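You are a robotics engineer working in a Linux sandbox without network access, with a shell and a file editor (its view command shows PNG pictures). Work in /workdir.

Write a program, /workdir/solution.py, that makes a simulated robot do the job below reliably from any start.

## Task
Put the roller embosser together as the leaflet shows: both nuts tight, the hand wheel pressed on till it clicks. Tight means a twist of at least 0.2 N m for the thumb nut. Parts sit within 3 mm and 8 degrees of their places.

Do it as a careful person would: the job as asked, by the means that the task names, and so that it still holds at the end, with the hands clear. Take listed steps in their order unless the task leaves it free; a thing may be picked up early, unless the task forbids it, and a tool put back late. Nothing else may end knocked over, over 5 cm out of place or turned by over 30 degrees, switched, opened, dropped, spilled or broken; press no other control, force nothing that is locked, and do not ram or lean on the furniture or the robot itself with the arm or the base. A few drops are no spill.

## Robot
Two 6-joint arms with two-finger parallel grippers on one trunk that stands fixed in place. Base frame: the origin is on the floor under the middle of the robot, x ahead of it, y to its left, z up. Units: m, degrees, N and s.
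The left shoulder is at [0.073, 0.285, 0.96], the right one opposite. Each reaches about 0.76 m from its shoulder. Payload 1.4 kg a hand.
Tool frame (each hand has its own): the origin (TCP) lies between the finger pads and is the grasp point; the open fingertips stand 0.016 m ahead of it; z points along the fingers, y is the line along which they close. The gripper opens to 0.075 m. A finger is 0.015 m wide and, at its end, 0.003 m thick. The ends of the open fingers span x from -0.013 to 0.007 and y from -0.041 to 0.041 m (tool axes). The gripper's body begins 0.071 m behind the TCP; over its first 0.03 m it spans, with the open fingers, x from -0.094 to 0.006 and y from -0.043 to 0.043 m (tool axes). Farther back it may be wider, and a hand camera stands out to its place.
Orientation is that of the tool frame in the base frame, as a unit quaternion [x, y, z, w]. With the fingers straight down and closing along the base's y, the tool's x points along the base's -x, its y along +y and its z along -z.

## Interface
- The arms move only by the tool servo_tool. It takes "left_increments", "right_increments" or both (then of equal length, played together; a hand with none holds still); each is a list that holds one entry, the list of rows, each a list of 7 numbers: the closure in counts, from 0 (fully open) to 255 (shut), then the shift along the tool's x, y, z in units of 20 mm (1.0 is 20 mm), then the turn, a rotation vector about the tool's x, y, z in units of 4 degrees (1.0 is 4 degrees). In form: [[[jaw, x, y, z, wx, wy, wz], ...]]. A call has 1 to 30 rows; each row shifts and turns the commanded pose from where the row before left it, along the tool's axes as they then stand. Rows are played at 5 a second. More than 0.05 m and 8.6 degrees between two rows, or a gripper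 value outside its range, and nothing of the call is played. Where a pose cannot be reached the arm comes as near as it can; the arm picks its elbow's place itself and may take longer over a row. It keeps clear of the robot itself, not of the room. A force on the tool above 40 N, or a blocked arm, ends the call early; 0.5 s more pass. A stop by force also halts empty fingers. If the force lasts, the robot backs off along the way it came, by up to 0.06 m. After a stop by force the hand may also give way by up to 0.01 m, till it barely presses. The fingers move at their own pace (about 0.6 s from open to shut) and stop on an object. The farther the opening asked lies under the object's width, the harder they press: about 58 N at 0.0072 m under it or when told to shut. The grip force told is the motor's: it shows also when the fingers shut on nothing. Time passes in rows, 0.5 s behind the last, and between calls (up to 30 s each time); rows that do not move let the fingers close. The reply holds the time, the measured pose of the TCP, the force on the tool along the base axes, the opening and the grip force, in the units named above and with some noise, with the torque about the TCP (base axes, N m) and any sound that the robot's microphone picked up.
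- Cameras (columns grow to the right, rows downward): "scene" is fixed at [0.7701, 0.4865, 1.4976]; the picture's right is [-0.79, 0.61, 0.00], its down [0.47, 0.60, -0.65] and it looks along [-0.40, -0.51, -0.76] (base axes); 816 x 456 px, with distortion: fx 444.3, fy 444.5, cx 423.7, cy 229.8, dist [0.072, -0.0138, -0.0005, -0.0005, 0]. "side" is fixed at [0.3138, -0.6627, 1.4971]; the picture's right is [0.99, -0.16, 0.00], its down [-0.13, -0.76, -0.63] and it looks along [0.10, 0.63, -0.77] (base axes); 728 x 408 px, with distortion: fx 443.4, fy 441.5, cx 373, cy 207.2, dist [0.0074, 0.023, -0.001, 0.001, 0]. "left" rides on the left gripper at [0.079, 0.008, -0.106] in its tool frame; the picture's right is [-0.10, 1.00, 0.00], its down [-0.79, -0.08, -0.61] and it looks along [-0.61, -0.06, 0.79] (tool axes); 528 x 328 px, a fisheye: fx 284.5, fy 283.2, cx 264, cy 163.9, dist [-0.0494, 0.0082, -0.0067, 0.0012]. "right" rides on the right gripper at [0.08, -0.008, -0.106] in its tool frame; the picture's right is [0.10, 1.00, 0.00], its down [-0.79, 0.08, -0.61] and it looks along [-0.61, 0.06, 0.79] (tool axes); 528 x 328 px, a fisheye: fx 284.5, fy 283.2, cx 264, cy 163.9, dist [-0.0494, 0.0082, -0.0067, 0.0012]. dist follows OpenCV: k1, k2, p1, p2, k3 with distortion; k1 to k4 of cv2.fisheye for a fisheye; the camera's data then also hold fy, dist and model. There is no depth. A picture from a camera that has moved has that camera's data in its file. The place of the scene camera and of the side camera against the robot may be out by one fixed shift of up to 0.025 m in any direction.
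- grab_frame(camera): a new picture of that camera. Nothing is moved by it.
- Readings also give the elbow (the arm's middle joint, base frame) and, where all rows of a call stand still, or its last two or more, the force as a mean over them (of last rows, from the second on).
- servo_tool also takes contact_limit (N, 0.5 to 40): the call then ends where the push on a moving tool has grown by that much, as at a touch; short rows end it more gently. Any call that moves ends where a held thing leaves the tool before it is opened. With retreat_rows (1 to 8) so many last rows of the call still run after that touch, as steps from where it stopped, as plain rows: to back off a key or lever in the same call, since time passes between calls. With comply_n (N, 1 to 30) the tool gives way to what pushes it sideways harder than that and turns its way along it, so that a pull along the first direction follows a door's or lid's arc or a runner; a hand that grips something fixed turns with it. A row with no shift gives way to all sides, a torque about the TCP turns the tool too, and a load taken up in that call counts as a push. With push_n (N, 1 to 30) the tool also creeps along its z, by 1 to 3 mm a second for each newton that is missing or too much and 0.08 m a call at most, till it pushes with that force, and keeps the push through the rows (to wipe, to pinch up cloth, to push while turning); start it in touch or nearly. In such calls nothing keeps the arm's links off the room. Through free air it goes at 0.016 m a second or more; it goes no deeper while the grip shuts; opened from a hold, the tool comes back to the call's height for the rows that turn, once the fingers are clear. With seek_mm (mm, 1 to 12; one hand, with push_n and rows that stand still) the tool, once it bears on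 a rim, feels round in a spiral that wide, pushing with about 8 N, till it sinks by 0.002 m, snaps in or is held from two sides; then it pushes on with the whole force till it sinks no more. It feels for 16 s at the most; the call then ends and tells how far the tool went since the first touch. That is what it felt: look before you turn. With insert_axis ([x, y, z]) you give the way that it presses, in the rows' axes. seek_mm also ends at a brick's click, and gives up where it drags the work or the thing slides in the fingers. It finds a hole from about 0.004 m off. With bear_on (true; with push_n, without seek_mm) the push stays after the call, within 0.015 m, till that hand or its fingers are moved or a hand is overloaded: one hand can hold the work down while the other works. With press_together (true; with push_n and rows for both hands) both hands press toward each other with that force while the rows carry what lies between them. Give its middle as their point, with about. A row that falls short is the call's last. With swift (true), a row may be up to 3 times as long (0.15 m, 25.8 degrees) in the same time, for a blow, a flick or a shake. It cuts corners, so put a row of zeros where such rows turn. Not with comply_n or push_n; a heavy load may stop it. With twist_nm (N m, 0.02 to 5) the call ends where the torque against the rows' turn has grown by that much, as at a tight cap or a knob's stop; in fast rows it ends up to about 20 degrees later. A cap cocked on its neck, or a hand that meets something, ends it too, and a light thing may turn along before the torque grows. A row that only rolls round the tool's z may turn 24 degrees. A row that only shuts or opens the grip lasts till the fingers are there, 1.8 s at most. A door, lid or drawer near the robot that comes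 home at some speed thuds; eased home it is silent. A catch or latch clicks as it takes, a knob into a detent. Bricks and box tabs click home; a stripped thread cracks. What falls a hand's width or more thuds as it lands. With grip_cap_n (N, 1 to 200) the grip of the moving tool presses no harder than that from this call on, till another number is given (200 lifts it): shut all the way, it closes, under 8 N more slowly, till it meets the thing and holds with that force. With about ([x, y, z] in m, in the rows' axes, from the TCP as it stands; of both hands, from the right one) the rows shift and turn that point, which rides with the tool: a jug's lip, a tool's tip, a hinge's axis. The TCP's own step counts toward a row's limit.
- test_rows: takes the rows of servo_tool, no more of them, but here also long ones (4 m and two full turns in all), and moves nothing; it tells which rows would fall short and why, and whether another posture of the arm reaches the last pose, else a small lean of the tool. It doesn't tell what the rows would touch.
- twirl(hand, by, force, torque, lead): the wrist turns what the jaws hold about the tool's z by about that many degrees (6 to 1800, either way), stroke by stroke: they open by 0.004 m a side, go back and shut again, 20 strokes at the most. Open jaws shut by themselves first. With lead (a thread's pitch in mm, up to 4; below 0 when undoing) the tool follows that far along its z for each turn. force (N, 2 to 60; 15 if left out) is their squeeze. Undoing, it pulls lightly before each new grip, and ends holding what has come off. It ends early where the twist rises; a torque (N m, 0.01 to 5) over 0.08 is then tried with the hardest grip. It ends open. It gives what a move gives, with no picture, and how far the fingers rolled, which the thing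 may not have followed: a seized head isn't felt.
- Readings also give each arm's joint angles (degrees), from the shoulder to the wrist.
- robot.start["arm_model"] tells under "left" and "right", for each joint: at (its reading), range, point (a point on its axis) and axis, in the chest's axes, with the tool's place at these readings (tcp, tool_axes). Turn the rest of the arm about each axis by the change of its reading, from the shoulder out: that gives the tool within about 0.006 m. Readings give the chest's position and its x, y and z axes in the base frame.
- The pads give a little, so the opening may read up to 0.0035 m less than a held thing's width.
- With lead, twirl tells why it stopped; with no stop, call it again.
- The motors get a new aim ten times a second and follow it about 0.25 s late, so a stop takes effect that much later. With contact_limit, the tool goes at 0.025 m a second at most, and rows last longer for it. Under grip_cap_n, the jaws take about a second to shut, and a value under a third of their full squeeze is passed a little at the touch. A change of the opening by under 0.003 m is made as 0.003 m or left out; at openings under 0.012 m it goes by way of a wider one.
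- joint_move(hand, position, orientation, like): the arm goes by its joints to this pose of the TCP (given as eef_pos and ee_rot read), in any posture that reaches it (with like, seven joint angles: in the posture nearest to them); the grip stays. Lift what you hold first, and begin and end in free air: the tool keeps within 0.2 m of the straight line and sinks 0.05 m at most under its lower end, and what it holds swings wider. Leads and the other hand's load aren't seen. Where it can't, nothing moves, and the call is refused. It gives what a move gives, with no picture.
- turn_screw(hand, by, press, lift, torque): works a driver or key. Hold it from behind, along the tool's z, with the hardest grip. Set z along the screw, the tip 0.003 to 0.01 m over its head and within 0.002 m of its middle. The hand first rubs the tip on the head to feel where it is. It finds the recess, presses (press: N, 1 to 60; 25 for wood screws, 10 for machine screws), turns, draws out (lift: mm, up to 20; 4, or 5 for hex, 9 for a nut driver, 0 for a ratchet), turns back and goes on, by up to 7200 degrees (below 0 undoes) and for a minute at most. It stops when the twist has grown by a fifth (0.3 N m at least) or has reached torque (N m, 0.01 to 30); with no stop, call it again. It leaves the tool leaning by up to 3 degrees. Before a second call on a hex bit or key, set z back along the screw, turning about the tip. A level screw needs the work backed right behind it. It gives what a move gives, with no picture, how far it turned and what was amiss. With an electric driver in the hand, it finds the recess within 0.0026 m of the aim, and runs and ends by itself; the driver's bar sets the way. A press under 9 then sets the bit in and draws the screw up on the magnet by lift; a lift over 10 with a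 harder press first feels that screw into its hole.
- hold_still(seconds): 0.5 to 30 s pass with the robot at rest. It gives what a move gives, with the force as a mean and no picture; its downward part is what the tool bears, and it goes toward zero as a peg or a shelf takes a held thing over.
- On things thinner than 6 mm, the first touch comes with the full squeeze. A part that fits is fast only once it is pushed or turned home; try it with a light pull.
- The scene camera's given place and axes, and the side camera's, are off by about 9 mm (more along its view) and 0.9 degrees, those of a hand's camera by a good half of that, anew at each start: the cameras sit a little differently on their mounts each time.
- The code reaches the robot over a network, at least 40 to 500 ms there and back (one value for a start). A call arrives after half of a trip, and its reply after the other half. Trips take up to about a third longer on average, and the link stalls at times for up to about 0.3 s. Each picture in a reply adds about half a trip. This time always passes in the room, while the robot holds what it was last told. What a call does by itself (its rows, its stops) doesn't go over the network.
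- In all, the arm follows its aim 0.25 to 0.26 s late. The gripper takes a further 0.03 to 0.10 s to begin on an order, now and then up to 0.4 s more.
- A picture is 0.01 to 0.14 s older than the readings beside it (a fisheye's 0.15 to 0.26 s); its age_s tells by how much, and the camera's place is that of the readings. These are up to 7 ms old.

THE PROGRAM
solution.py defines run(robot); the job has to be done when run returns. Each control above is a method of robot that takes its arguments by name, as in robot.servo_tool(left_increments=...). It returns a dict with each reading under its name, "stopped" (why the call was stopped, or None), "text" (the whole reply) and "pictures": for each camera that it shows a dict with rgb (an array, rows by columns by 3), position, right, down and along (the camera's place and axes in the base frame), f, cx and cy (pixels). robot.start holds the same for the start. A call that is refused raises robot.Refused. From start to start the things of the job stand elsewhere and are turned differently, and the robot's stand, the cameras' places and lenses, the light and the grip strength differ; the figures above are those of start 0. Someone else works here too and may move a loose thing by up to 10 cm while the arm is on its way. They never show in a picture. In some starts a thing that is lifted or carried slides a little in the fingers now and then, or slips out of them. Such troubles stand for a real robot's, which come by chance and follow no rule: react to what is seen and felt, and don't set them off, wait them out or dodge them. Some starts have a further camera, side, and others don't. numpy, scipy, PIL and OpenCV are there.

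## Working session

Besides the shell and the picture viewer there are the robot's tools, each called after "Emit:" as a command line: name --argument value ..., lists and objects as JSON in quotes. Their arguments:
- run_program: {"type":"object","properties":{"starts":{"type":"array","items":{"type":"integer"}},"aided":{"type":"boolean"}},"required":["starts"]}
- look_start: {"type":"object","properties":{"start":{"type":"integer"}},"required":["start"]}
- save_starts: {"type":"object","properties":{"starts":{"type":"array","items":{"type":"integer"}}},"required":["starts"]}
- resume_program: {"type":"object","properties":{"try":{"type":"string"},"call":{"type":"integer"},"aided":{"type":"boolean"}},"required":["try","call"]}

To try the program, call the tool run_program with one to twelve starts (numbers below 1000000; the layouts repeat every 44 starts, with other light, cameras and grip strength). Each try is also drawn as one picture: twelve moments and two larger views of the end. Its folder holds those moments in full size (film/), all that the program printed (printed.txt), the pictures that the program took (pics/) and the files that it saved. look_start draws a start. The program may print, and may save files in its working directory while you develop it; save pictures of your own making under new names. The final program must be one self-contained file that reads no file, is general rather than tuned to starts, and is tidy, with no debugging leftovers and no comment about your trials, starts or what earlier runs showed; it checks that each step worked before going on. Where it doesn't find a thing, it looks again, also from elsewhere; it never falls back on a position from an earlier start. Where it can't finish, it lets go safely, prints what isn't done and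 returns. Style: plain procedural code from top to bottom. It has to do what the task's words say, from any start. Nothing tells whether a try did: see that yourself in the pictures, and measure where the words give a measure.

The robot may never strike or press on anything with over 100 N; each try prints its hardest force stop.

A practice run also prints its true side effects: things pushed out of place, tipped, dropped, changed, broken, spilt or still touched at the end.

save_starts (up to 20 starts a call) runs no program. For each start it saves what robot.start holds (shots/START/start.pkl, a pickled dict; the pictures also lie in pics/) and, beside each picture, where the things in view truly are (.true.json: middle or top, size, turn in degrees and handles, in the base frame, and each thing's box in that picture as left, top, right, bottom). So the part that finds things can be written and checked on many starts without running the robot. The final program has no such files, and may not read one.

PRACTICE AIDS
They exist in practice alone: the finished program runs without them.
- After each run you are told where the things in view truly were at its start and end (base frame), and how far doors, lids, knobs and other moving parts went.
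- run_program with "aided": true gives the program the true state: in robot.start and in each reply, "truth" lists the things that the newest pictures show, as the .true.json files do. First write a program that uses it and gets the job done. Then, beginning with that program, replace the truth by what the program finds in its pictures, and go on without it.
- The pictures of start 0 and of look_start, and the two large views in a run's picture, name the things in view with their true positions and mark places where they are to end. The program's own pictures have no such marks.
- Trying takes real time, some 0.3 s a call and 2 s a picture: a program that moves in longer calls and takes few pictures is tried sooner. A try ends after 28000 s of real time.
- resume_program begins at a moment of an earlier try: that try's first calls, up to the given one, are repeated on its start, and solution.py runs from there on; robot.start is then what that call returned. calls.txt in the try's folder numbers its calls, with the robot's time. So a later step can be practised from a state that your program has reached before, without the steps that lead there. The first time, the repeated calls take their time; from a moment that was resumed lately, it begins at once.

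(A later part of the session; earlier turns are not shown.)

```bash
cd /workdir; cat src/m_seat.py src/n_check.py src/n_nuts.py src/o_wheel.py src/p_build.py
```

```text
# ---------------------------------------------------------------- putting parts into the frame

# How far a nut slides onto its stud before the thread takes it.
NUT_LEAD_IN = 4 * MM
# Where a part is first held and looked at (mm): so far beside its way in, and so far before it would touch.
FIRST_HOVER = {"feed": (0, -15, 15), "wheel": (0, 0, 40)}
# How far short of its place a part may be let go; the others slide home by themselves once they are guided.
MOST_SHORT = {"bridge": 4 * MM, "feed": 4 * MM, "wheel": 6 * MM}
# Spots at which a part is tried (mm), along and across the camera's line of sight; distances along it are seen less well.
TRIAL_SPOTS = [(0, 0), (1.5, 0), (-1.3, 0), (3, 0), (0.7, 1.3), (0.7, -1.3), (-2.7, 0), (0.4, 0),
               (2.2, 1.3), (2.2, -1.3), (4.4, 0), (-0.8, 1.3), (-0.8, -1.3), (0.7, 2.6), (0.7, -2.6), (1, 0)]


def guide_axes(kind):
    """Two directions across the way on which a part goes in, and the direction that it comes from, in the frame's axes."""
    return np.transpose([Y, Z, X]) if kind == "wheel" else np.eye(3)


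def tool_for(cell, arm, place, rise, aside=(0, 0)):
    """The tool pose that has the held part so far off a place given in the frame's own axes."""
    return cell["frame"]["pose"] @ shift(*guide_axes(arm["held"]["kind"]) @ np.r_[aside, rise]) @ place @ inverse(arm["in hand"])


def offset_now(cell, arm, place):
    """From a place in the frame to the held part, along its guide axes."""
    return (apply(inverse(cell["frame"]["pose"]), arm["held"]["pose"][:3, 3]) - place[:3, 3]) @ guide_axes(arm["held"]["kind"])


def steer(cell, arm, place, shifts, speed=0.04):
    """Takes the command through these shifts along the held part's guide axes. Returns the part's offset after that."""
    axes = cell["frame"]["pose"][:3, :3] @ guide_axes(arm["held"]["kind"])
    aims = [arm["aim"]] + [shift(*axes @ one) @ arm["aim"] for one in shifts]
    play(cell, [(arm, [step for a, b in zip(aims, aims[1:]) for step in line(a, b, speed)])])
    return offset_now(cell, arm, place)


def ring(radius):
    """Shifts that go once round and back to the middle."""
    return [radius * spin(angle * Z) @ X for angle in np.arange(7) * np.pi / 3] + [np.zeros(3)]


def enter(cell, arm, place, entry, aside):
    """Lowers the held part in small steps, keeping it in line, and feels round where it rests. Returns the rise that it gets to."""
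    offsets = [offset_now(cell, arm, place)]
    while offsets[-1][2] > entry - 2 * MM and len(offsets) < 14:
        offsets.append(steer(cell, arm, place, [np.r_[0.6 * (aside - offsets[-1][:2]), -3.5 * MM]]))
        span = 2 if offsets[-1][2] < entry + 4 * MM else 4
        if len(offsets) > span and offsets[-1 - span][2] - offsets[-1][2] < 2 * MM:
            break
    for radius in (4 * MM, 6 * MM):
        if offsets[-1][2] > entry - 2 * MM:
            offsets.append(steer(cell, arm, place, ring(radius)))
    return offsets[-1][2]


def slide_down(cell, arm, place, goal, lean=0.0):
    """Slides the guided part down to a rise, leaning so far along the first guide axis. Returns the rise that it gets to."""
    level = rise = offset_now(cell, arm, place)[2]
    lowest, stalls = goal - (4 if goal > 1.5 * MM else 6) * MM, 0
    while rise > goal + 1.5 * MM and stalls < (2 if rise < goal + 8 * MM else 4):
        step, before = np.array([lean, 0, max(level - 18 * MM, rise - 20 * MM, lowest) - level]), rise
        level, lean = level + step[2], 0.0
        rise = steer(cell, arm, place, [step + aside for aside in ring(stalls * 2.5 * MM)] if stalls else [step], 0.045)[2]
        stalls += before - rise < 1.5 * MM or level <= lowest
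    return rise


def slip_past_collar(cell, arm, place, goal):
    """A bearing may land on the collar of the roller under it: then it drags the roller inward and comes down again."""
    outward, rise = np.sign(place[0, 3]) * X, offset_now(cell, arm, place)[2]
    for attempt in range(3):
        if rise > goal + 3.5 * MM or rise > 3.3 * MM and attempt == 0:
            dragging = [-4 * Z, -4 * Z - 13 * outward, 13 * Z - 4 * outward, 13 * Z + 2 * outward, np.zeros(3)]
            rise = steer(cell, arm, place, np.array(dragging) * MM)[2]
    return rise


def entry_rise(kind, place):
    """The rise over its place at which a part comes level with the top of the posts or pins, or with the end of the stub."""
    if kind == "wheel":
        return 14 * MM
    top = {"bridge": STUD_TOP, "nut": STUD_TOP, "feed": FEED_PIN_TOP}.get(kind, POST_TOP) * MM
    return top - (place[2, 3] - COLLAR if kind in ROLLERS else apply(place, SHAPES[kind]["corners"])[:, 2].min())


def near_hole(arm):
    """The held feed plate's hole that is next to the fingers, in the plate's own axes."""
    return FEED_X * MM * np.sign(inverse(arm["in hand"])[0, 3]) * X


def tipped(arm, place, degrees):
    """The feed plate's place, turned about its near hole so that the far end is up."""
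    return place @ nudged(np.eye(4), np.r_[0, 0, 0, np.radians(degrees) * np.cross(Z, unit(near_hole(arm)))], near_hole(arm))


def swing_onto_pin(cell, arm, place):
    """With the feed plate's near hole on its pin, lowers the far end and swings it to and fro over the other pin."""
    levelling = gap(arm["held"]["pose"], cell["frame"]["pose"] @ tipped(arm, place, -1))[3:]
    pivot = apply(arm["aim"] @ arm["in hand"], near_hole(arm))
    aims = [arm["aim"]] + [nudged(arm["aim"], np.r_[-7 * MM * Z, levelling + np.radians(swing) * Z], pivot) for swing in (0, 3, -3, 2, 0)]
    play(cell, [(arm, [step for a, b in zip(aims, aims[1:]) for step in line(a, b, 0.03, 1.2)])])


def line_up(cell, arm, place, rise, aside=(0, 0)):
    """Brings the held part to rest over its place, looking again after each long correction. Returns whether the frame is there."""
    for _ in range(3):
        if not look_at_frame(cell, arm)["frame seen"]:
            return False
        distance, angle = apart(tool_now(arm), tool_for(cell, arm, place, rise, aside))
        settle_at(cell, arm, tool_for(cell, arm, place, rise, aside), 1.2 * MM, 2)
        if distance < 0.015 and angle < 3:
            break
    return True


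def bring_home(cell, arm, place, entry, goal):
    """Takes a part that seems to have found its way in down to a rise. Returns whether it got far enough to be let go."""
    kind = arm["held"]["kind"]
    over_roller = kind == "double" or kind == "half" and place[2, 3] > 0.05
    far_enough = MOST_SHORT.get(kind, max(goal + 3.5 * MM, entry - 8 * MM))
    if kind == "feed":
        swing_onto_pin(cell, arm, place)
    if slide_down(cell, arm, place, goal, 3 * MM * np.sign(place[0, 3]) * over_roller) < far_enough and over_roller:
        slip_past_collar(cell, arm, place, goal)
    if kind == "wheel":
        look_at_frame(cell, arm)
    return offset_now(cell, arm, place)[2] < far_enough


def feel_way_in(cell, arm, place, entry, goal):
    """Tries the held part at its place and at spots round it, till it is guided and goes home. Returns whether it did."""
    kind, rim = arm["held"]["kind"], entry
    entering = tipped(arm, place, 3) if kind == "feed" else place
    sight = unit((arm["held"]["pose"] - tool_now(arm) @ arm["mount"])[:3, 3] @ cell["frame"]["pose"][:3, :3] @ guide_axes(kind)[:, :2])
    for along, across in TRIAL_SPOTS:
        aside = (along * sight + across * sight[::-1] * (-1, 1)) * MM
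        if not line_up(cell, arm, entering, rim + 7 * MM, aside):
            break
        rise = enter(cell, arm, entering, rim, aside)
        if rise < rim - 2 * MM and bring_home(cell, arm, place, entry, goal):
            return True
        rim = max(entry, min(rise, entry + 3 * MM))
        settle_at(cell, arm, tool_for(cell, arm, entering, rim + 11 * MM), 4 * MM)
    return False


def put_in(cell, plan, seat_pose):
    """Puts the held part into its place and lets it go. Returns whether it did."""
    arm, kind = plan["arm"], plan["thing"]["kind"]
    place = seat_pose @ plan["release"]["symmetry"]
    entry, hover = entry_rise(kind, place), np.array(FIRST_HOVER.get(kind, (0, 0, 15))) * MM
    travel(cell, arm, tool_for(cell, arm, place, entry + hover[2], hover[:2]))
    if kind in ROLLERS:
        if not line_up(cell, arm, place, entry + 5 * MM):
            return False
        entry = COLLAR - 2 * MM
        advance(cell, arm, tool_for(cell, arm, place, entry + 14 * MM), 0.05)
    if not feel_way_in(cell, arm, place, entry, {"nut": entry - NUT_LEAD_IN, "wheel": 2 * MM}.get(kind, plan["release"]["rise"])):
        arm["shunned"].append(tool_now(arm))
        return False
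    let_go(cell, arm, plan["release"]["opening"], 0.02 * Z)
    return True


# ---------------------------------------------------------------- checking that a part sits

# In the frame, brass mirrors the pink round it.
COLOURS_IN_FRAME = dict(COLOURS, half=((0.6, -1.1, -0.6), (0.3, 0.3, 0.6)))
# How far (mm) before their places a nut and the hand wheel stand till they are screwed or pressed home.
STARTED_RISES = {"nut": (6, 7.3), "wheel": (0.5, 2, 3.5, 5)}


def side_view(cell, arm, thing, earlier):
    """A slanting view of a part in the frame, from a new side that shows well how far in it is."""
    go_to_see(cell, arm, thing, guide_axes(thing["kind"]).T[2:] @ cell["frame"]["pose"][:3, :3].T, earlier)
    return look_at_frame(cell, arm)


def stuck_poses(kind, place, least):
    """Poses in the frame in which a part may have stuck on its way in: level or, if it is long, with one end up."""
    rises = np.arange(least + 3.2 * MM, entry_rise(kind, place) + 4 * MM, 2.5 * MM)
    found = [shift(*rise * guide_axes(kind)[:, 2]) @ place for rise in rises]
    if SHAPES[kind]["radius"] > 0.04:
        span = 2 * (FEED_X if kind == "feed" else SLOT_X) * MM
        found += [shift(z=rise / 2) @ place @ turn(Y, side * np.degrees(rise / span)) for rise in rises[1:] for side in (-1, 1)]
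    return found


def colour_share(views, thing, others):
    """The share of a part's visible surface that has its own colour rather than that of the frame or the mat."""
    shares = [[0.0]]
    for view in views:
        points = apply(thing["pose"], thing["shape"]["skin"])
        pixels = project(view["lens"], apply(inverse(view["camera"]), points))
        facing = (thing["shape"]["normals"] @ thing["pose"][:3, :3].T * unit(view["camera"][:3, 3] - points)).sum(1) > 0.3
        shown = facing & in_picture(view, pixels) & ~hidden(view, points + 0.5 * MM * unit(view["camera"][:3, 3] - points), others + [thing])
        features = sample(colour_features(view), pixels)[shown]
        rivals = 0.3 + bell(features, *COLOURS["mat"]) + bell(features, *COLOURS["frame"])
        shares.append(bell(features, *COLOURS_IN_FRAME[thing["kind"]]) > rivals)
    return np.concatenate(shares).mean()


def fit_in_frame(cell, views, thing, poses):
    """The part's best fit close to one of these poses in the frame, marked with whether the views bear it out."""
    kind, others = thing["kind"], [other for other in cell["things"] if other is not thing]
    spread = spread_of((2 * MM if kind in ROLLERS else 0.6 * MM, 0.6 * MM, 0.5 * MM), 0.8, cell["frame"]["pose"][:3, :3])
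    guesses = [make_thing(kind, cell["frame"]["pose"] @ where, spread) for where in poses]
    for guess in guesses:
        adjust(views, [guess], (3, 2, 2), others)
    best = max(guesses, key=lambda guess: guess["support"])
    coloured = colour_share(views, best, others) > 0.5
    best["there"] = best["support"] > 0.17 and coloured or best["support"] > 0.26 and kind not in SLIDERS
    return best


def sits(cell, arm, thing, place, started=False):
    """Whether a part is in its place, or just started on its stud or stub. If it isn't, notes where it is stuck, or looks for it."""
    kind, views = thing["kind"], []
    rises = np.array(STARTED_RISES[kind] if started else (0, 1.3)) * MM
    thing["seat"], thing["pose"] = place, cell["frame"]["pose"] @ place["pose"]
    for lead in (0.06, 0.04, 0.0):
        views.append(side_view(cell, arm, thing, views))
        seated = fit_in_frame(cell, views, thing, [shift(*rise * guide_axes(kind)[:, 2]) @ place["pose"] for rise in rises])
        stuck = fit_in_frame(cell, views, thing, stuck_poses(kind, place["pose"], rises[-1]))
        if seated["there"] and (seated["support"] > stuck["support"] + lead or not stuck["there"]):
            return True
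    if stuck["there"]:
        thing["seat"], thing["pose"] = {"pose": inverse(cell["frame"]["pose"]) @ stuck["pose"], "stuck": True}, stuck["pose"]
    else:
        look_for(cell, thing)
    return False


# ---------------------------------------------------------------- running the thumb nuts down

NUT_OPEN, NUT_HELD, NUT_LOST = 0.043, 0.0215, 0.0222
# A nut goes down a millimetre a turn, and takes about six turns.
NUT_TRAVEL = 6 * MM


def longest_run(good):
    """Start and length of the longest row of true values."""
    edges = np.flatnonzero(np.diff(np.r_[0, good, 0]))
    starts, lengths = edges[::2], edges[1::2] - edges[::2]
    return (starts[lengths.argmax()], lengths.max()) if len(starts) else (0, 0)


def stroke_for(arm, middle):
    """Tool poses 5 degrees apart, clockwise, on the longest turn that the arm can give a nut whose middle is there."""
    best, headings = [], np.arange(0, -720, -5)
    for tilt in (0, 10, -10, 20, -20, 30, -30):
        leaning = turn(Y, tilt) @ pose(DOWN) @ shift(0.08 * MM * tilt, 0, -14.5 * MM)
        grasp = shift(z=-MM - apply(leaning, FINGER_POINTS[:5])[:, 2].min()) @ leaning
        tools = np.array([shift(*middle) @ turn(Z, angle) @ grasp for angle in headings])
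        start, length = longest_run(joint_room(arm, tools) > 4)
        if min(length, 37) > len(best) + 4:
            best = list(tools[start + max(length - 37, 0) // 2:][:min(length, 37)])
    return best


def twist_lag(arm):
    """By how many degrees the hand trails a clockwise command; the wrist gives a degree for about 0.115 N m."""
    return np.degrees(gap(arm["aim"], arm["read"])[5])


def tighten(cell, arm, most):
    """Turns the nut on with the hardest grip till it takes about 0.4 N m, by so many degrees at most. Returns whether it did."""
    set_opening(cell, arm, 0.0)
    start = arm["read"]
    for _ in range(20):
        aim = nudged(arm["aim"], np.r_[np.zeros(5), np.radians(twist_lag(arm) - 7)], apply(arm["aim"], 0.012 * Z))
        if apart(start, aim)[1] > most or not play(cell, [(arm, [aim] * 2)]) or arm["opening"] < 0.018:
            return False
        if twist_lag(arm) > 3.3 and cell["reply"][arm["hand"] + "_wrist_torque"][2] > 0.38:
            return True
    return False


def run_down(cell, arm, nut, stroke):
    """Turns the nut stroke by stroke, quickly for the first five turns, and tightens it. Returns whether it got tight."""
    lead, strain, snug = (arm["aim"] - stroke[0])[:3, 3], np.zeros(3), False
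    for _ in range(10 * 72 // len(stroke)):
        aims = [shift(*lead + strain * k / len(stroke)) @ reading for k, reading in enumerate(stroke)]
        if snug and tighten(cell, arm, min(5 * len(stroke), 85)):
            return True
        if not snug:
            arm["asked"] = NUT_HELD
            play(cell, [(arm, [arm["aim"]] + aims[::-4 if nut["turns"] < 5.1 else -2][::-1])], swift=True, twist_nm=0.15)
            if arm["opening"] < NUT_LOST:
                return False
        snug = not snug and (bool(cell["reply"]["stopped"]) or twist_lag(arm) > 2)
        strain += 0.5 * gap(arm["aim"], arm["read"])[:3] * (1, 1, 0)
        here = np.argmin([apart(arm["aim"], aim)[1] for aim in aims])
        nut["turns"] += here / 72
        arm["asked"] = NUT_OPEN
        play(cell, [(arm, [arm["aim"]] * 2 + aims[:here + 1:4][::-1])], swift=True)
        lead += 0.5 * gap(arm["read"], grip_height(nut) @ stroke[0])[:3]
    return False


def grip_height(nut):
    """The fingers take a nut higher up while it is still high on its stud."""
    return shift(z=0.5 * max(NUT_TRAVEL - nut["turns"] * MM, 0))


def screw_down(cell, nut):
    """Brings a hand over a nut on its stud and screws it down. Returns the arm, and whether the nut got tight."""
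    middle = (cell["frame"]["pose"] @ nut["seat"]["pose"])[:3, 3]
    arm, tools = max(((arm, stroke_for(arm, middle)) for arm in cell["arms"]),
                     key=lambda choice: len(choice[1]) - 20 * np.linalg.norm(middle - choice[0]["shoulder"]))
    if len(tools) < 14:
        raise Trouble("a thumb nut is out of reach")
    park(cell, other_arm(cell, arm))
    arm["asked"] = NUT_OPEN
    travel(cell, arm, shift(z=0.022) @ tools[0])
    look_at_frame(cell, arm)
    tools = [shift(*((cell["frame"]["pose"] @ nut["seat"]["pose"])[:3, 3] - middle)) @ tool for tool in tools]
    settle_at(cell, arm, grip_height(nut) @ tools[0], 1.2 * MM)
    tight = run_down(cell, arm, nut, [reading_for(arm, tool) for tool in tools])
    let_go(cell, arm, NUT_OPEN, 0.02 * Z)
    return arm, tight


# ---------------------------------------------------------------- pressing the hand wheel home

CLAMP_OPEN = 0.066
CLAMP_BACK = shift(z=-0.022)


def clamp_poses():
    """Tool poses in the frame that have one fingertip behind the post and the other on the face of the hand wheel."""
    found = []
    for tilt, y, z in ((24, 34, 37), (31, 31.5, 42), (40, 29, 43)):
        along = -spin(np.radians(-tilt) * X) @ Z
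        found.append(pose(np.transpose([np.cross(-X, along), -X, along]), np.array([92.5, y, z]) * MM - 0.016 * along))
    return np.array(found)


def clamp_costs(cell, where):
    """For each arm and clamping pose, what it costs with the frame at that pose."""
    tools = where @ clamp_poses()
    crowded = [needed_rise(tool @ CLAMP_BACK, CLAMP_OPEN, [STAND], Z, 4 * MM) > 0 for tool in tools]
    return reach_costs(cell, tools) + np.where(crowded, np.inf, 0)


def press_wheel(cell, attempt):
    """Squeezes the hand wheel onto its stub, against the post, in another way at each attempt. Returns whether it has clicked home."""
    costs = clamp_costs(cell, cell["frame"]["pose"])
    if not np.isfinite(costs.min()):
        raise Trouble("the hand wheel can't be reached for pressing")
    side, choice = np.unravel_index(np.argsort(costs, None)[attempt % (costs < costs.min() + 25).sum()], costs.shape)
    arm, clamp = cell["arms"][side], shift(y=-0.4 * attempt * MM) @ clamp_poses()[choice]
    park(cell, other_arm(cell, arm))
    arm["asked"] = CLAMP_OPEN
    travel(cell, arm, cell["frame"]["pose"] @ shift(z=0.06) @ clamp @ CLAMP_BACK)
    look_at_frame(cell, arm)
    tool = cell["frame"]["pose"] @ clamp
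    settle_at(cell, arm, shift(z=0.05) @ tool @ CLAMP_BACK, 1.5 * MM, 2)
    settle_at(cell, arm, tool @ CLAMP_BACK, 1.5 * MM, 2)
    advance(cell, arm, tool, 0.04)
    settle_at(cell, arm, tool, 1.5 * MM, 2)
    set_opening(cell, arm, 0.0)
    if not cell["clicked"]:
        rocking = [nudged(arm["aim"], np.r_[np.zeros(3), np.radians(degrees) * Z], apply(arm["aim"], 0.012 * Z)) for degrees in (2, 4, 0, -2, -4, 0)]
        play(cell, [(arm, rocking)])
    let_go(cell, arm, CLAMP_OPEN, tool[:3, :3] @ CLAMP_BACK[:3, 3])
    return cell["clicked"]


# ---------------------------------------------------------------- the assembly, step by step

def candidates(cell, kind):
    """The parts of a kind that may go in next: one that is stuck on its way in, or else the loose ones."""
    things = [thing for thing in cell["things"] if thing["kind"] == kind]
    return [thing for thing in things if thing["seat"] and "stuck" in thing["seat"]] or [thing for thing in things if not thing["seat"]]


def next_move(cell, place):
    """The next move that brings a part nearer to this place. Where there is none, looks again and makes room."""
    for attempt in range(5):
        if not candidates(cell, place["kind"]):
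            search(cell, place["kind"])
        things = candidates(cell, place["kind"])
        if not things:
            raise Trouble("no " + place["name"] + " was found")
        plan = plan_move(cell, things, cell["frame"]["pose"] @ place["pose"])
        if plan:
            return plan
        (make_room if attempt % 2 else look_for)(cell, things[0])
    raise Trouble("the " + place["name"] + " can't be taken where it lies")


def make_move(cell, plan, place):
    """Takes the part, and lays it down anew or puts it in. Returns whether it may now be in its place."""
    arm, thing = plan["arm"], plan["thing"]
    try:
        if not pick_up(cell, plan):
            return bool(thing["seat"])
        if plan["final"] and put_in(cell, plan, place["pose"]):
            return True
        set_down(cell, arm, arm["way back"] if plan["final"] else plan["release"])
    except Slip:
        let_go(cell, arm, plan["opening"], 0.02 * Z)
        if np.linalg.norm((thing["pose"] - cell["frame"]["pose"] @ place["pose"])[:2, 3]) < 0.03:
            return True
        look_for(cell, thing)
        return False
    if plan["final"]:
        find_frame(cell)
        bring_frame(cell)
    return False


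def make_tight(cell, nut, place):
    """Screws a nut down till it is tight and seen to be down. Returns False if it has come off its stud."""
    nut["turns"] = 0.0
    for _ in range(4):
        arm, tight = screw_down(cell, nut)
        if sits(cell, arm, nut, place) and tight:
            return True
        if not any(thing is nut for thing in cell["things"]):
            return False
        nut["seat"] = place
    raise Trouble("a thumb nut did not get tight")


def fit_part(cell, place):
    """Brings a part to its place in the frame and makes it fast there, beginning anew after a mishap."""
    kind, cell["clicked"] = place["kind"], False
    for arm in cell["arms"]:
        arm["shunned"] = []
    for _ in range(16):
        plan = next_move(cell, place)
        if make_move(cell, plan, place) and sits(cell, plan["arm"], plan["thing"], place, kind in STARTED_RISES):
            if kind == "wheel" and not any(press_wheel(cell, attempt) for attempt in range(6)):
                raise Trouble("the hand wheel did not click home")
            if kind != "nut" or make_tight(cell, plan["thing"], place):
                return
    raise Trouble("the " + place["name"] + " did not go in")


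def run(robot):
    cell, done = make_cell(robot), 0
    try:
        survey(cell)
        bring_frame(cell)
        for place in SEATS:
            fit_part(cell, place)
            done += 1
    except (Trouble, robot.Refused) as trouble:
        print("Stopped:", trouble)
        print("Not done:", ", ".join(place["name"] for place in SEATS[done:]))
    for arm in cell["arms"]:
        if arm["held"]:
            set_down(cell, arm, arm["way back"])
        park(cell, arm)
```

```bash
cd /workdir; cat tools/hooks.py tools/live.py tools/summ.sh tools/ev.sh; cat scratch/smoke.py scratch/p3.py
```

```text
# wraps the program's functions with logging; exec'd in live's namespace
import time as _t, traceback as _tb
def wrap(name):
    def deco(f):
        inner=globals()[name]
        globals()[name]=lambda *a,**k: f(inner,*a,**k)
    return deco
def now(cell): return 't=%.0f'%cell['reply']['time_s']
def keep(cell,view,name):
    things=[{k:v for k,v in t.items() if k!='shape'} for t in cell['things']]
    arm=view['arm'];held=[i for i,t in enumerate(cell['things']) if t is arm['held']]
    a={k:v for k,v in arm.items() if k!='held'}
    pickle.dump(dict(view=raw(view),arm=a,held=held,things=things,mat=cell['mat']['pose'],truth=G['truth']),open(f"{G['calls']:03d}_{name}.view",'wb'))
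def true_near(kind,place,r=25):
    try: return [(p-place[:3,3]*1000,a) for p,a,*b in true_in_frame(kind) if np.linalg.norm(p[:2]-place[:2,3]*1000)<r and abs(p[2]-place[2,3]*1000-35)<45]
    except Exception: return None
@wrap('survey')
def _(f,cell):
    f(cell);log('SURVEY',now(cell),' '.join('%s%.0f'%(t['kind'][:3],100*t['support']) for t in cell['things']),'missing',[k for k in COUNTS if missing(cell,k)]);save(cell,'surveyed')
@wrap('search')
def _(f,cell,kind,near=None):
    log('SEARCH',kind,near,now(cell));save(cell,'search%d'%G['calls']) if 'frame' in cell else 0;f(cell,kind,near);log('SEARCHED',kind,missing(cell,kind),now(cell),[((t['pose'][:3,3]*1000).round(),round(angle_between(t['pose'][:3,2],Z))) for t in cell['things'][-1:]],'true',[x for x in truly(kind) if near is None or np.linalg.norm(x[0][:2]-near[:2]*1000)<150])
@wrap('bring_frame')
def _(f,cell):
    f(cell);log('FRAME AT',cell['frame']['pose'][:3,3]*1000,heading(cell['frame']['pose'][:3,0]),now(cell));save(cell,'placed')
@wrap('drag')
def _(f,cell,plan):
    log('DRAG',plan['arm']['hand'],len(plan['path']),plan['width'],gap(cell['frame']['pose'],plan['path'][-1])*U);G['loud']=1;f(cell,plan);G['loud']=0;log('dragged, short by',gap(cell['frame']['pose'],plan['path'][-1])*U)
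@wrap('fit_frame')
def _(f,cell,view,doubt):
    b=cell['frame']['pose'];r=f(cell,view,doubt);log('fit_frame',r,gap(b,cell['frame']['pose'])*U);shot(cell,view,'frame');return r
DROP={}
def fake_slip(cell,arm,readings):
    """practice only: lets the held part fall after G['drop_in'] rows"""
    rows=[s for a,b in zip([arm['aim']]+readings,readings) for s in line(a,b,.24,8.4)];n=G['drop_in']
    if n>=len(rows): G['drop_in']-=len(rows);return
    G['drop_in']=None;rows=(rows+rows[-1:])[:n+2];r=rows_through(arm,rows)
    for row in r[n:]: row[0]=float(255*(1-(arm['width']+.014)/.075))
    take_in(cell,cell['robot'].servo_tool(**{arm['hand']+'_increments':[r]}));arm['aim']=rows[-1]
    log('DROPPED',arm['held']['kind'],'at',arm['held']['pose'][:3,3]*1000);G['dropped']=arm['held']['kind'];arm['held']=None
    raise Slip()
def truly(kind): return [((np.array(t['centre'])*1000).round(),t['tilt']) for t in G['truth'] or [] if NAME.get(t['name'])==kind]
@wrap('play')
def _(f,cell,paths,**k):
    if G.get('drop_in') is not None and paths[0][0]['held']: fake_slip(cell,*paths[0])
    try: r=f(cell,paths,**k)
    except Slip: state(cell,paths[0][0],'SLIP');raise
    if G.get('loud') or not r: state(cell,paths[0][0],'      ')
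    return r
@wrap('plan_move')
def _(f,cell,things,where):
    t=_t.process_time();p=f(cell,things,where)
    log('PLAN',things[0]['kind'],now(cell),'cpu %.1f'%(_t.process_time()-t),p and '%s cost %.0f moves %d rise %.1f open %.0f w %.0f skew %.0f'%(p['arm']['hand'],p['cost'],p['moves'],p['release']['rise']*1000,p['opening']*1000,p['width']*1000,apart(p['skew'],np.eye(4))[1]));return p
@wrap('lay_aside')
def _(f,cell,thing,avoid): log('ASIDE',thing['kind']);f(cell,thing,avoid)
@wrap('refit')
def _(f,cell,view,thing):
    b=thing['pose'];r=f(cell,view,thing);log('hover',r,'%.2f'%thing['support'],gap(b,thing['pose'])*U,'match %.2f'%view['match'],'beyond',view['arm']['beyond']*U);shot(cell,view,'hover_'+thing['kind']);keep(cell,view,'hover_'+thing['kind']);return r
@wrap('take')
def _(f,cell,plan):
    if G.get('may_drop') and np.random.random()<DROP.get(plan['thing']['kind'],0): G['drop_in']=int(np.random.randint(1,11));G['may_drop']=0
    r=f(cell,plan);a=plan['arm'];log('take',r,'w %.1f'%(a['opening']*1000),r and gap(inverse(plan['grasp']),a['in hand'])*U);return r
@wrap('set_down')
def _(f,cell,*a): log('SET DOWN');f(cell,*a)
@wrap('travel')
def _(f,cell,arm,tool,rest=1):
    r=f(cell,arm,tool,rest);G['drop_in']=None
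    if not r: log('TRAVEL FAILED',arm['hand'],gap(tool_now(arm),tool)*U)
    return r
@wrap('look_at_frame')
def _(f,cell,arm,*a):
    b=cell['frame']['pose'];v=f(cell,arm,*a);t=arm['held'];s='look F%.2f'%cell['frame']['support'];name=G.get('tag') or (t['kind'] if t else 'look')
    shot(cell,v,name);keep(cell,v,name);d=gap(b,cell['frame']['pose'])*U
    if t and G.get('place') is not None:
        place=G['place'];log(s,d[[0,1,5]],'P%.2f/%.0f'%(t['support'],t['seen']),'slip',gap(arm['as taken'],arm['in hand'])*U,'at',gap(place,inverse(cell['frame']['pose'])@t['pose'])*U,'true',(true_near(t['kind'],place) or [])[-1:])
    else: log(s,d[[0,1,5]])
    return v
@wrap('put_in')
def _(f,cell,plan,seat_pose,*a):
    G['place']=seat_pose@plan['release']['symmetry'];r=f(cell,plan,seat_pose,*a);G['place']=None;log('put_in',r);return r
@wrap('steer')
def _(f,cell,arm,place,shifts,*a):
    r=f(cell,arm,place,shifts,*a);log('   r%d %5.1f'%(len(shifts),shifts[-1][2]*1000),gap(place,inverse(cell['frame']['pose'])@arm['held']['pose'])*U,cell['reply'][arm['hand']+'_wrist_force']);return r
for _n in ('enter','slide_down','slip_past_collar'):
    def _w(f,*a,_n=_n):
        r=f(*a);log(' ',_n,'%.1f -> %.1f'%(a[3]*1000,r*1000));return r
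    wrap(_n)(_w)
@wrap('side_view')
def _(f,cell,arm,thing,*a):
    G['tag']='check_'+thing['kind'];v=f(cell,arm,thing,*a);G['tag']=None;log('CHECK true',true_near(thing['kind'],thing['seat']['pose']));return v
@wrap('fit_in_frame')
def _(f,cell,views,thing,poses):
    g=f(cell,views,thing,poses);log('  fit',g['there'],'%.2f c%.2f'%(g['support'],colour_share(views,g,[o for o in cell['things'] if o is not thing])),gap(thing['seat']['pose'],inverse(cell['frame']['pose'])@g['pose'])*U);return g
@wrap('sits')
def _(f,*a):
    r=f(*a)
    if not r: log('DOES NOT SIT')
    return r
@wrap('bring_home')
def _(f,cell,arm,place,*a):
    r=f(cell,arm,place,*a);log('  home',r,offset_now(cell,arm,place)*1000);return r
@wrap('swing_onto_pin')
def _(f,cell,arm,place):
    f(cell,arm,place);log('  swung',gap(place,inverse(cell['frame']['pose'])@arm['held']['pose'])*U)
@wrap('tighten')
def _(f,*a):
    r=f(*a);log('  tighten',r);return r
@wrap('screw_down')
def _(f,cell,nut,*a):
    save(cell,'nut%d'%G['calls']);G['loud']=1;r=f(cell,nut,*a);G['loud']=0;log('SCREWED',r[1],'%.1f'%nut['turns'],now(cell));return r
@wrap('press_wheel')
def _(f,cell,n):
    save(cell,'wheel%d'%G['calls']);G['loud']=1;r=f(cell,n);G['loud']=0;log('PRESSED',r,now(cell));return r
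@wrap('fit_part')
def _(f,cell,place):
    k=[i for i,s in enumerate(SEATS) if s is place or s['name']==place['name'] and np.allclose(s['pose'],place['pose'])][0]
    G['may_drop']=1;log('==== SEAT',k,place['name'],now(cell));f(cell,place);save(cell,'s%d'%k)
@wrap('run')
def _(f,robot):
    try: f(Proxy(robot))
    except Exception: t=[l for l in _tb.format_exc().split('\n') if 'SRC' in l or l[:1]!=' '];log('\n'.join(t));print('\n'.join(t[-4:]))
    log('END t=%.0f cpu %.0f'%(G['last']['time_s'] if 'time_s' in G['last'] else -1,_t.process_time()))
@wrap('take_in')
def _(f,cell,reply):
    r=f(cell,reply)
    if G.get('moves') is None: G['moves']=open('moves.txt','w')
    for a in cell['arms']:
        if 'aim' in a and (apart(a['read'],a.get('_last',np.eye(4)))[0]>.0005 or abs(a['opening']-a.get('_w',0))>.001):
            print(f"[{G['calls']}]",a['hand'][0],(a['read'][:3,3]*1000).round(1),'tilt %.0f'%angle_between(a['read'][:3,2],-Z),'F',reply[a['hand']+'_wrist_force'],'w %.1f'%(1000*a['opening']),file=G['moves'],flush=True)
        a['_last'],a['_w']=a['read'],a['opening']
    return r
@wrap('forget')
def _(f,cell,thing): log('FORGET',thing['kind'],thing['pose'][:3,3]*1000);f(cell,thing)
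@wrap('make_room')
def _(f,cell,thing): log('MAKE ROOM');save(cell,'room%d'%G['calls']);f(cell,thing)
# helpers for test programs that run on the robot
import sys; sys.path[:0]=['/workdir/tools']
from lib import *
exec(compile(src(),'SRC','exec'))
from sheet import sheet
np.set_printoptions(suppress=True,precision=2,linewidth=200)
U=np.array([1000]*3+[57.3]*3)
NAME={'embosser frame':'frame','half bearing':'half','double bearing':'double','spring pad':'pad','rubber roller':'rubber','flower roller':'flower','top bridge':'bridge','feed plate':'feed','thumb nut':'nut','hand wheel':'wheel'}
G={'calls':0,'truth':None,'log':None}
def log(*a):
    if G['log'] is None: G['log']=open('log.txt','w')
    print(f"[{G['calls']}]",*a,file=G['log'],flush=True)
class Proxy:
    def __init__(s,r): s.r=r;s.start=r.start;s.Refused=r.Refused;G.update(calls=0,log=None,moves=None,truth=r.start.get('truth'))
    def __getattr__(s,n):
        def call(**k):
            G['calls']+=1;r=getattr(s.r,n)(**k);G['last']=r
            if r.get('truth'): G['truth']=r['truth']
            if n=='servo_tool':
                for l in r['text'].split('\n'):
                    if not l.startswith(('time_s','left_','right_','left ','right ','chest','stopped','stops so far')) and l.strip(): log('NOTE',l[:200])
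            if r.get('stopped'): log('STOPPED',n,r['stopped'])
            for l in r['text'].split('\n'):
                if n!='servo_tool' and any(w in l.lower() for w in('sound','heard','click','thud','crack')): log('HEARD',l[:200])
            return r
        return call
def state(cell,arm,tag=''):
    r=cell['reply'];h=arm['hand']
    log(tag,'lag',gap(arm['aim'],arm['read'])*U,'F',r.get(h+'_mean force',r[h+'_wrist_force']),'T',r[h+'_wrist_torque'],'w',arm['opening'],r['stopped'] or '')
def save(cell,name):
    c={k:v for k,v in cell.items() if k not in('robot','reply','grasps','blank view','rim')}
    sh=[(t,t.pop('shape')) for t in cell['things']+[cell[k] for k in('mat','ground','rests','leaflet')]]
    pickle.dump((c,G['calls']),open(f'{name}.pkl','wb'))
    for t,s in sh: t['shape']=s
    log('SAVED',name)
def load(robot,path):
    c,n=pickle.load(open(path,'rb'))
    c['rim']=make_thing('rim',c['mat']['pose']);c.setdefault('mirages',[])
    for t in c['things']+[c[k] for k in('mat','ground','rests','leaflet')]: t['shape']=SHAPES[t['kind']]
    c.update(robot=robot,grasps={});c.setdefault('clicked',False)
    for t in c['things']:
        if t['kind'] in('flower','wheel') and not t['seat'] and t['pose'][1,0]>0: t['pose']=t['pose']@turn(Z,180)
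    st=pickle.load(open('/workdir/shots/0/start.pkl','rb'))['pictures']['left'];c['blank view']={'rgb':st['rgb'],'lens':st}
    for t in c['things']: t.setdefault('unsure',False)
    for a in c['arms']: a.setdefault('shunned',[])
    if robot: G['calls']=n;take_in(c,robot.start)
    return c
def drawn(view,things,others=None,s=2,g=0.7):
    im=cv2.resize((255*(view['rgb']/255)**g).astype(np.uint8),None,fx=s,fy=s,interpolation=cv2.INTER_CUBIC)
    for t in things:
        e=edges_of(view,t,*visible_outline(view,t,things if others is None else others))
        for u in e['pixels']: cv2.circle(im,(int(((u[0]+.5)*s-.5)*16),int(((u[1]+.5)*s-.5)*16)),8,(0,255,255),-1,cv2.LINE_AA,4)
    return im
def shot(cell,view,name,things=None):
    cv2.imwrite(f"{G['calls']:03d}_{name}.jpg",drawn(view,things or cell['things'],cell['things'])[:,:,::-1])
def raw(v): return dict(hand=v['arm']['hand'],rgb=v['rgb'],lens=v['lens'],read=v['read'],camera=v['camera'],opening=v['opening'],mount=v['arm']['mount'])
def true_in_frame(kind,near=None):
    T=G['truth'];F=[t for t in T if t['name']=='embosser frame']
    if F: G['F']=shift(*F[0]['centre'])@turn(Z,F[0]['yaw'])@shift(z=-.056)
    return [(apply(inverse(G['F']),t['centre']).round(4)*1000,t['tilt'],t['yaw'],[round(z*1000-749) for z in t['foot_top_z']]) for t in T if NAME.get(t['name'])==kind and np.linalg.norm(apply(inverse(G['F']),t['centre'])[:2])<.125]
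def file_view(cell,path,opening):
    import json
    j=json.load(open(path+'.json'));j['rgb']=cv2.imread(path+'.png')[:,:,::-1].copy()
    return make_view(cell['arms'][path.endswith('right')],j,opening)
def crop(view,things,others=None,r=55,s=4):
    u=project(view['lens'],apply(inverse(view['camera']),things[0]['pose'][:3,3][None]))[0]
    return cv2.getRectSubPix(drawn(view,things,others,s),(2*r*s,2*r*s),(float(u[0]*s),float(u[1]*s)))
def brief(r): return ' | '.join(l for l in r['text'].split('\n') if not l.startswith(('left_','right_','left ','right ','chest')))
exec(compile(open('/workdir/tools/hooks.py').read(),'HOOKS','exec'))
#!/bin/bash
# one-line events of a run's logs
for d in runs/$1_start*; do echo "== $d $(grep END $d/log.txt)"; grep -E "DROPPED|FORGET|MAKE ROOM|PLAN.*None|SEARCH|FAILED|SLIP|NOT SIT|STOPPED|take False|hover False|put_in False|home False|SCREWED|PRESSED|SET DOWN|Traceback|NOTE|HEARD|missing \['" $d/log.txt | grep -v "torque grew\|twist\|turn has grown" | cut -c1-${2:-130}; done
#!/bin/bash
# ev.sh DIR FROM_PATTERN [N]
grep -v '   r[0-9]' runs/$1/log.txt | grep -v ' lag \|stops so far\|SAVED' | awk "/$2/,0" | head -${3:-60} | cut -c1-${4:-165}
# runs the program's logic against a kinematic fake; vision results are forced. usage: smoke.py layout failure_rate seed
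import sys,os; sys.path[:0]=['/workdir/tools']
os.makedirs('/tmp/smoke'+sys.argv[3],exist_ok=True);os.chdir('/tmp/smoke'+sys.argv[3])
import live
from live import *
import off,random
s,P,seed=int(sys.argv[1]),float(sys.argv[2]),int(sys.argv[3]);random.seed(seed)
cell=off.truth_cell(s);st=cell['robot'].start;L=live.__dict__
for a in cell['arms']: a['white']=np.array([200.,200,200])
for t in cell['things']: t['support']=.5
bad=lambda w=1: random.random()<P*w
class Fake:
    Refused=RuntimeError;start=st
    def __init__(s): s.p={a['hand']:a['read'] for a in cell['arms']};s.w={'left':.075,'right':.075};s.t=0;s.n=0
    def rep(s,stopped=None,text=''):
        r=dict(text=text,stopped=stopped,time_s=s.t)
        for h,p in s.p.items(): r.update({h+'_eef_pos':p[:3,3],h+'_ee_rot':Rotation.from_matrix(p[:3,:3]).as_quat(),h+'_grip_width':s.w[h],h+'_finger_force':50,h+'_wrist_force':[0,0,0],h+'_wrist_torque':[0,0,.4]})
        return r
    def servo_tool(s,**k):
        stop=None
        for a in cell['arms']:
            h=a['hand']
            for row in k.get(h+'_increments',[[]])[0]:
                assert len(row)==7 and np.isfinite(row).all()
                f=3 if k.get('swift') else 1
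                assert np.linalg.norm(row[1:4])*.02<=.05*f and np.linalg.norm(row[4:])*4<=8.6*f,row
                s.p[h]=s.p[h]@pose(spin(np.radians(4*np.array(row[4:]))),.02*np.array(row[1:4]));s.t+=.2
                s.w[h]=max(.075*(1-row[0]/255),(G.get('w') or 0)*(0 if bad(.004) else 1))
        if 'twist_nm' in k: s.n+=1;stop='twist' if s.n%5==0 else None
        return s.rep(stop,'heard: snap' if G.get('press') and not bad() else '')
    def grab_frame(s,camera):
        a=cell['arms'][camera=='right'];c=s.p[camera]@a['given mount']
        return {'text':'','pictures':{camera:dict(st['pictures'][camera],right=c[:3,0],down=c[:3,1],along=c[:3,2],position=c[:3,3])}}
L['shot']=L['keep']=L['save']=lambda *a,**k:None
L['search_step']=lambda *a,**k:np.zeros(6)
def adjust_(views,things,*a,**k):
    for t in things: t['support']=.05 if bad(.3) else .6-30*(np.linalg.norm(t['pose'][:3,3]-(cell['frame']['pose']@G['S']['pose'])[:3,3])*G['fit'] if G.get('fit') else 0);t['seen']=300;t['colour']=0
L['adjust']=adjust_;L['colour_share']=lambda *a:1.
L['settle']=lambda c,v,g,*a,**k:adjust_(v,[g])
L['fit_at']=lambda *a,**k:None;L['with_groove']=lambda v,a,b:b
def survey_(c): pass
L['survey']=survey_;L['make_cell']=lambda r:(cell.update(robot=r),take_in(cell,F.rep()),cell)[2]
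spare=[make_thing(t['kind'],t['pose']) for t in cell['things']]
def find_parts_(c,v,kind,n=0):
    if missing(c,kind) and not bad():
        o=[t for t in spare if t['kind']==kind and not any(overlap(t,u) for u in c['things'])]
        if o: c['things'].append(make_thing(kind,o[0]['pose']))
L['find_parts']=find_parts_
def flag(name,key,val):
    f=L[name]
    def g(*a,**k):
        old=G.get(key);G[key]=val(*a)
        try: return f(*a,**k)
        finally: G[key]=old
    L[name]=g
flag('make_move','w',lambda c,p,*a:p['width']);flag('drag','w',lambda c,p:p['width']);flag('screw_down','w',lambda *a:.026);flag('press_wheel','press',lambda *a:1)
flag('fit_part','S',lambda c,p:p);flag('fit_in_frame','fit',lambda *a:1);flag('lay_aside','w',lambda *a:.019)
f0=L['pick_up']
def pick_(c,p): G['w']=p['width'];return f0(c,p)
L['pick_up']=pick_
f1=L['twist_lag'];L['twist_lag']=lambda a:4 if sys._getframe(1).f_code.co_name=='tighten' else 0
f2=L['offset_now'];L['offset_now']=lambda *a:f2(*a)+(Z*.02 if bad(.5) else 0)
if len(sys.argv)>4: L['DROP'].update({k:.5 for k in COUNTS})
F=Fake();L['run'](F)
print(open('log.txt').read()[-300:])
import sys; sys.path[:0]=['/workdir/tools']
from off import *
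def clamp(tilt,ty,tz,side=-1,flare=-1):
    z=np.array([0,side*np.sin(np.radians(tilt)),-np.cos(np.radians(tilt))]);y=flare*X;R=np.c_[np.cross(y,z),y,z]
    return pose(R,np.array([92,ty,tz])*MM-.016*z)
C=[clamp(30,31,42),clamp(40,29,42)]
for s in map(int,sys.argv[1:]):
    cell=truth_cell(s);F=cell['frame'];t0=time.time()
    goal=working_place(cell);o=f"{s} {(goal[:2,3]*1000).round()} {heading(goal[:,0]):.0f} "
    for _ in range(5):
        path=frame_path(F['pose'],goal)
        if len(path)<4: break
        for t in [t for t in cell['things'] if t['kind'] in SMALL and in_the_way(t,path)]:
            p=plan_aside(cell,t,[make_thing('frame',x) for x in path[::-6]])
            o+=f"aside {t['kind']} "+(f"{p['cost']:.0f} " if p else 'NONE ')
            if p: t['pose']=p['release']['pose']
        p=plan_drag(cell,path)
        if not p: o+='NODRAG ';break
        o+=f"{p['arm']['hand'][0]}{len(p['path'])}/{len(path)} ";F['pose']=p['path'][-1]
    o+=f'{time.time()-t0:.0f}s |';t0=time.time()
    for S in SEATS:
        t1=time.time();L=[t for t in cell['things'] if t['kind']==S['kind'] and not t['seat']]
        p=plan_move(cell,L,F['pose']@S['pose']);t=p['thing'] if p else L[0]
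        o+=f" {S['kind'][:2]}"+(f"{p['arm']['hand'][0].upper()}{p['cost']:.0f}"+'*'*(p['moves']-1)+'~'*int(apart(p['skew'],np.eye(4))[1]/11) if p else 'NONE')+(f'({time.time()-t1:.0f}s)' if time.time()-t1>4 else '')
        t['pose']=F['pose']@S['pose'];t['seat']=S
    o+=' | strokes '+str([max(len(stroke_for(a,(F['pose']@S['pose'])[:3,3])) for a in cell['arms'])*5-5 for S in SEATS[11:13]])
    o+=' clamp '+str(clamp_costs(cell,F['pose']).min(0).round())
    print(o,f'{time.time()-t0:.0f}s',flush=True)
```

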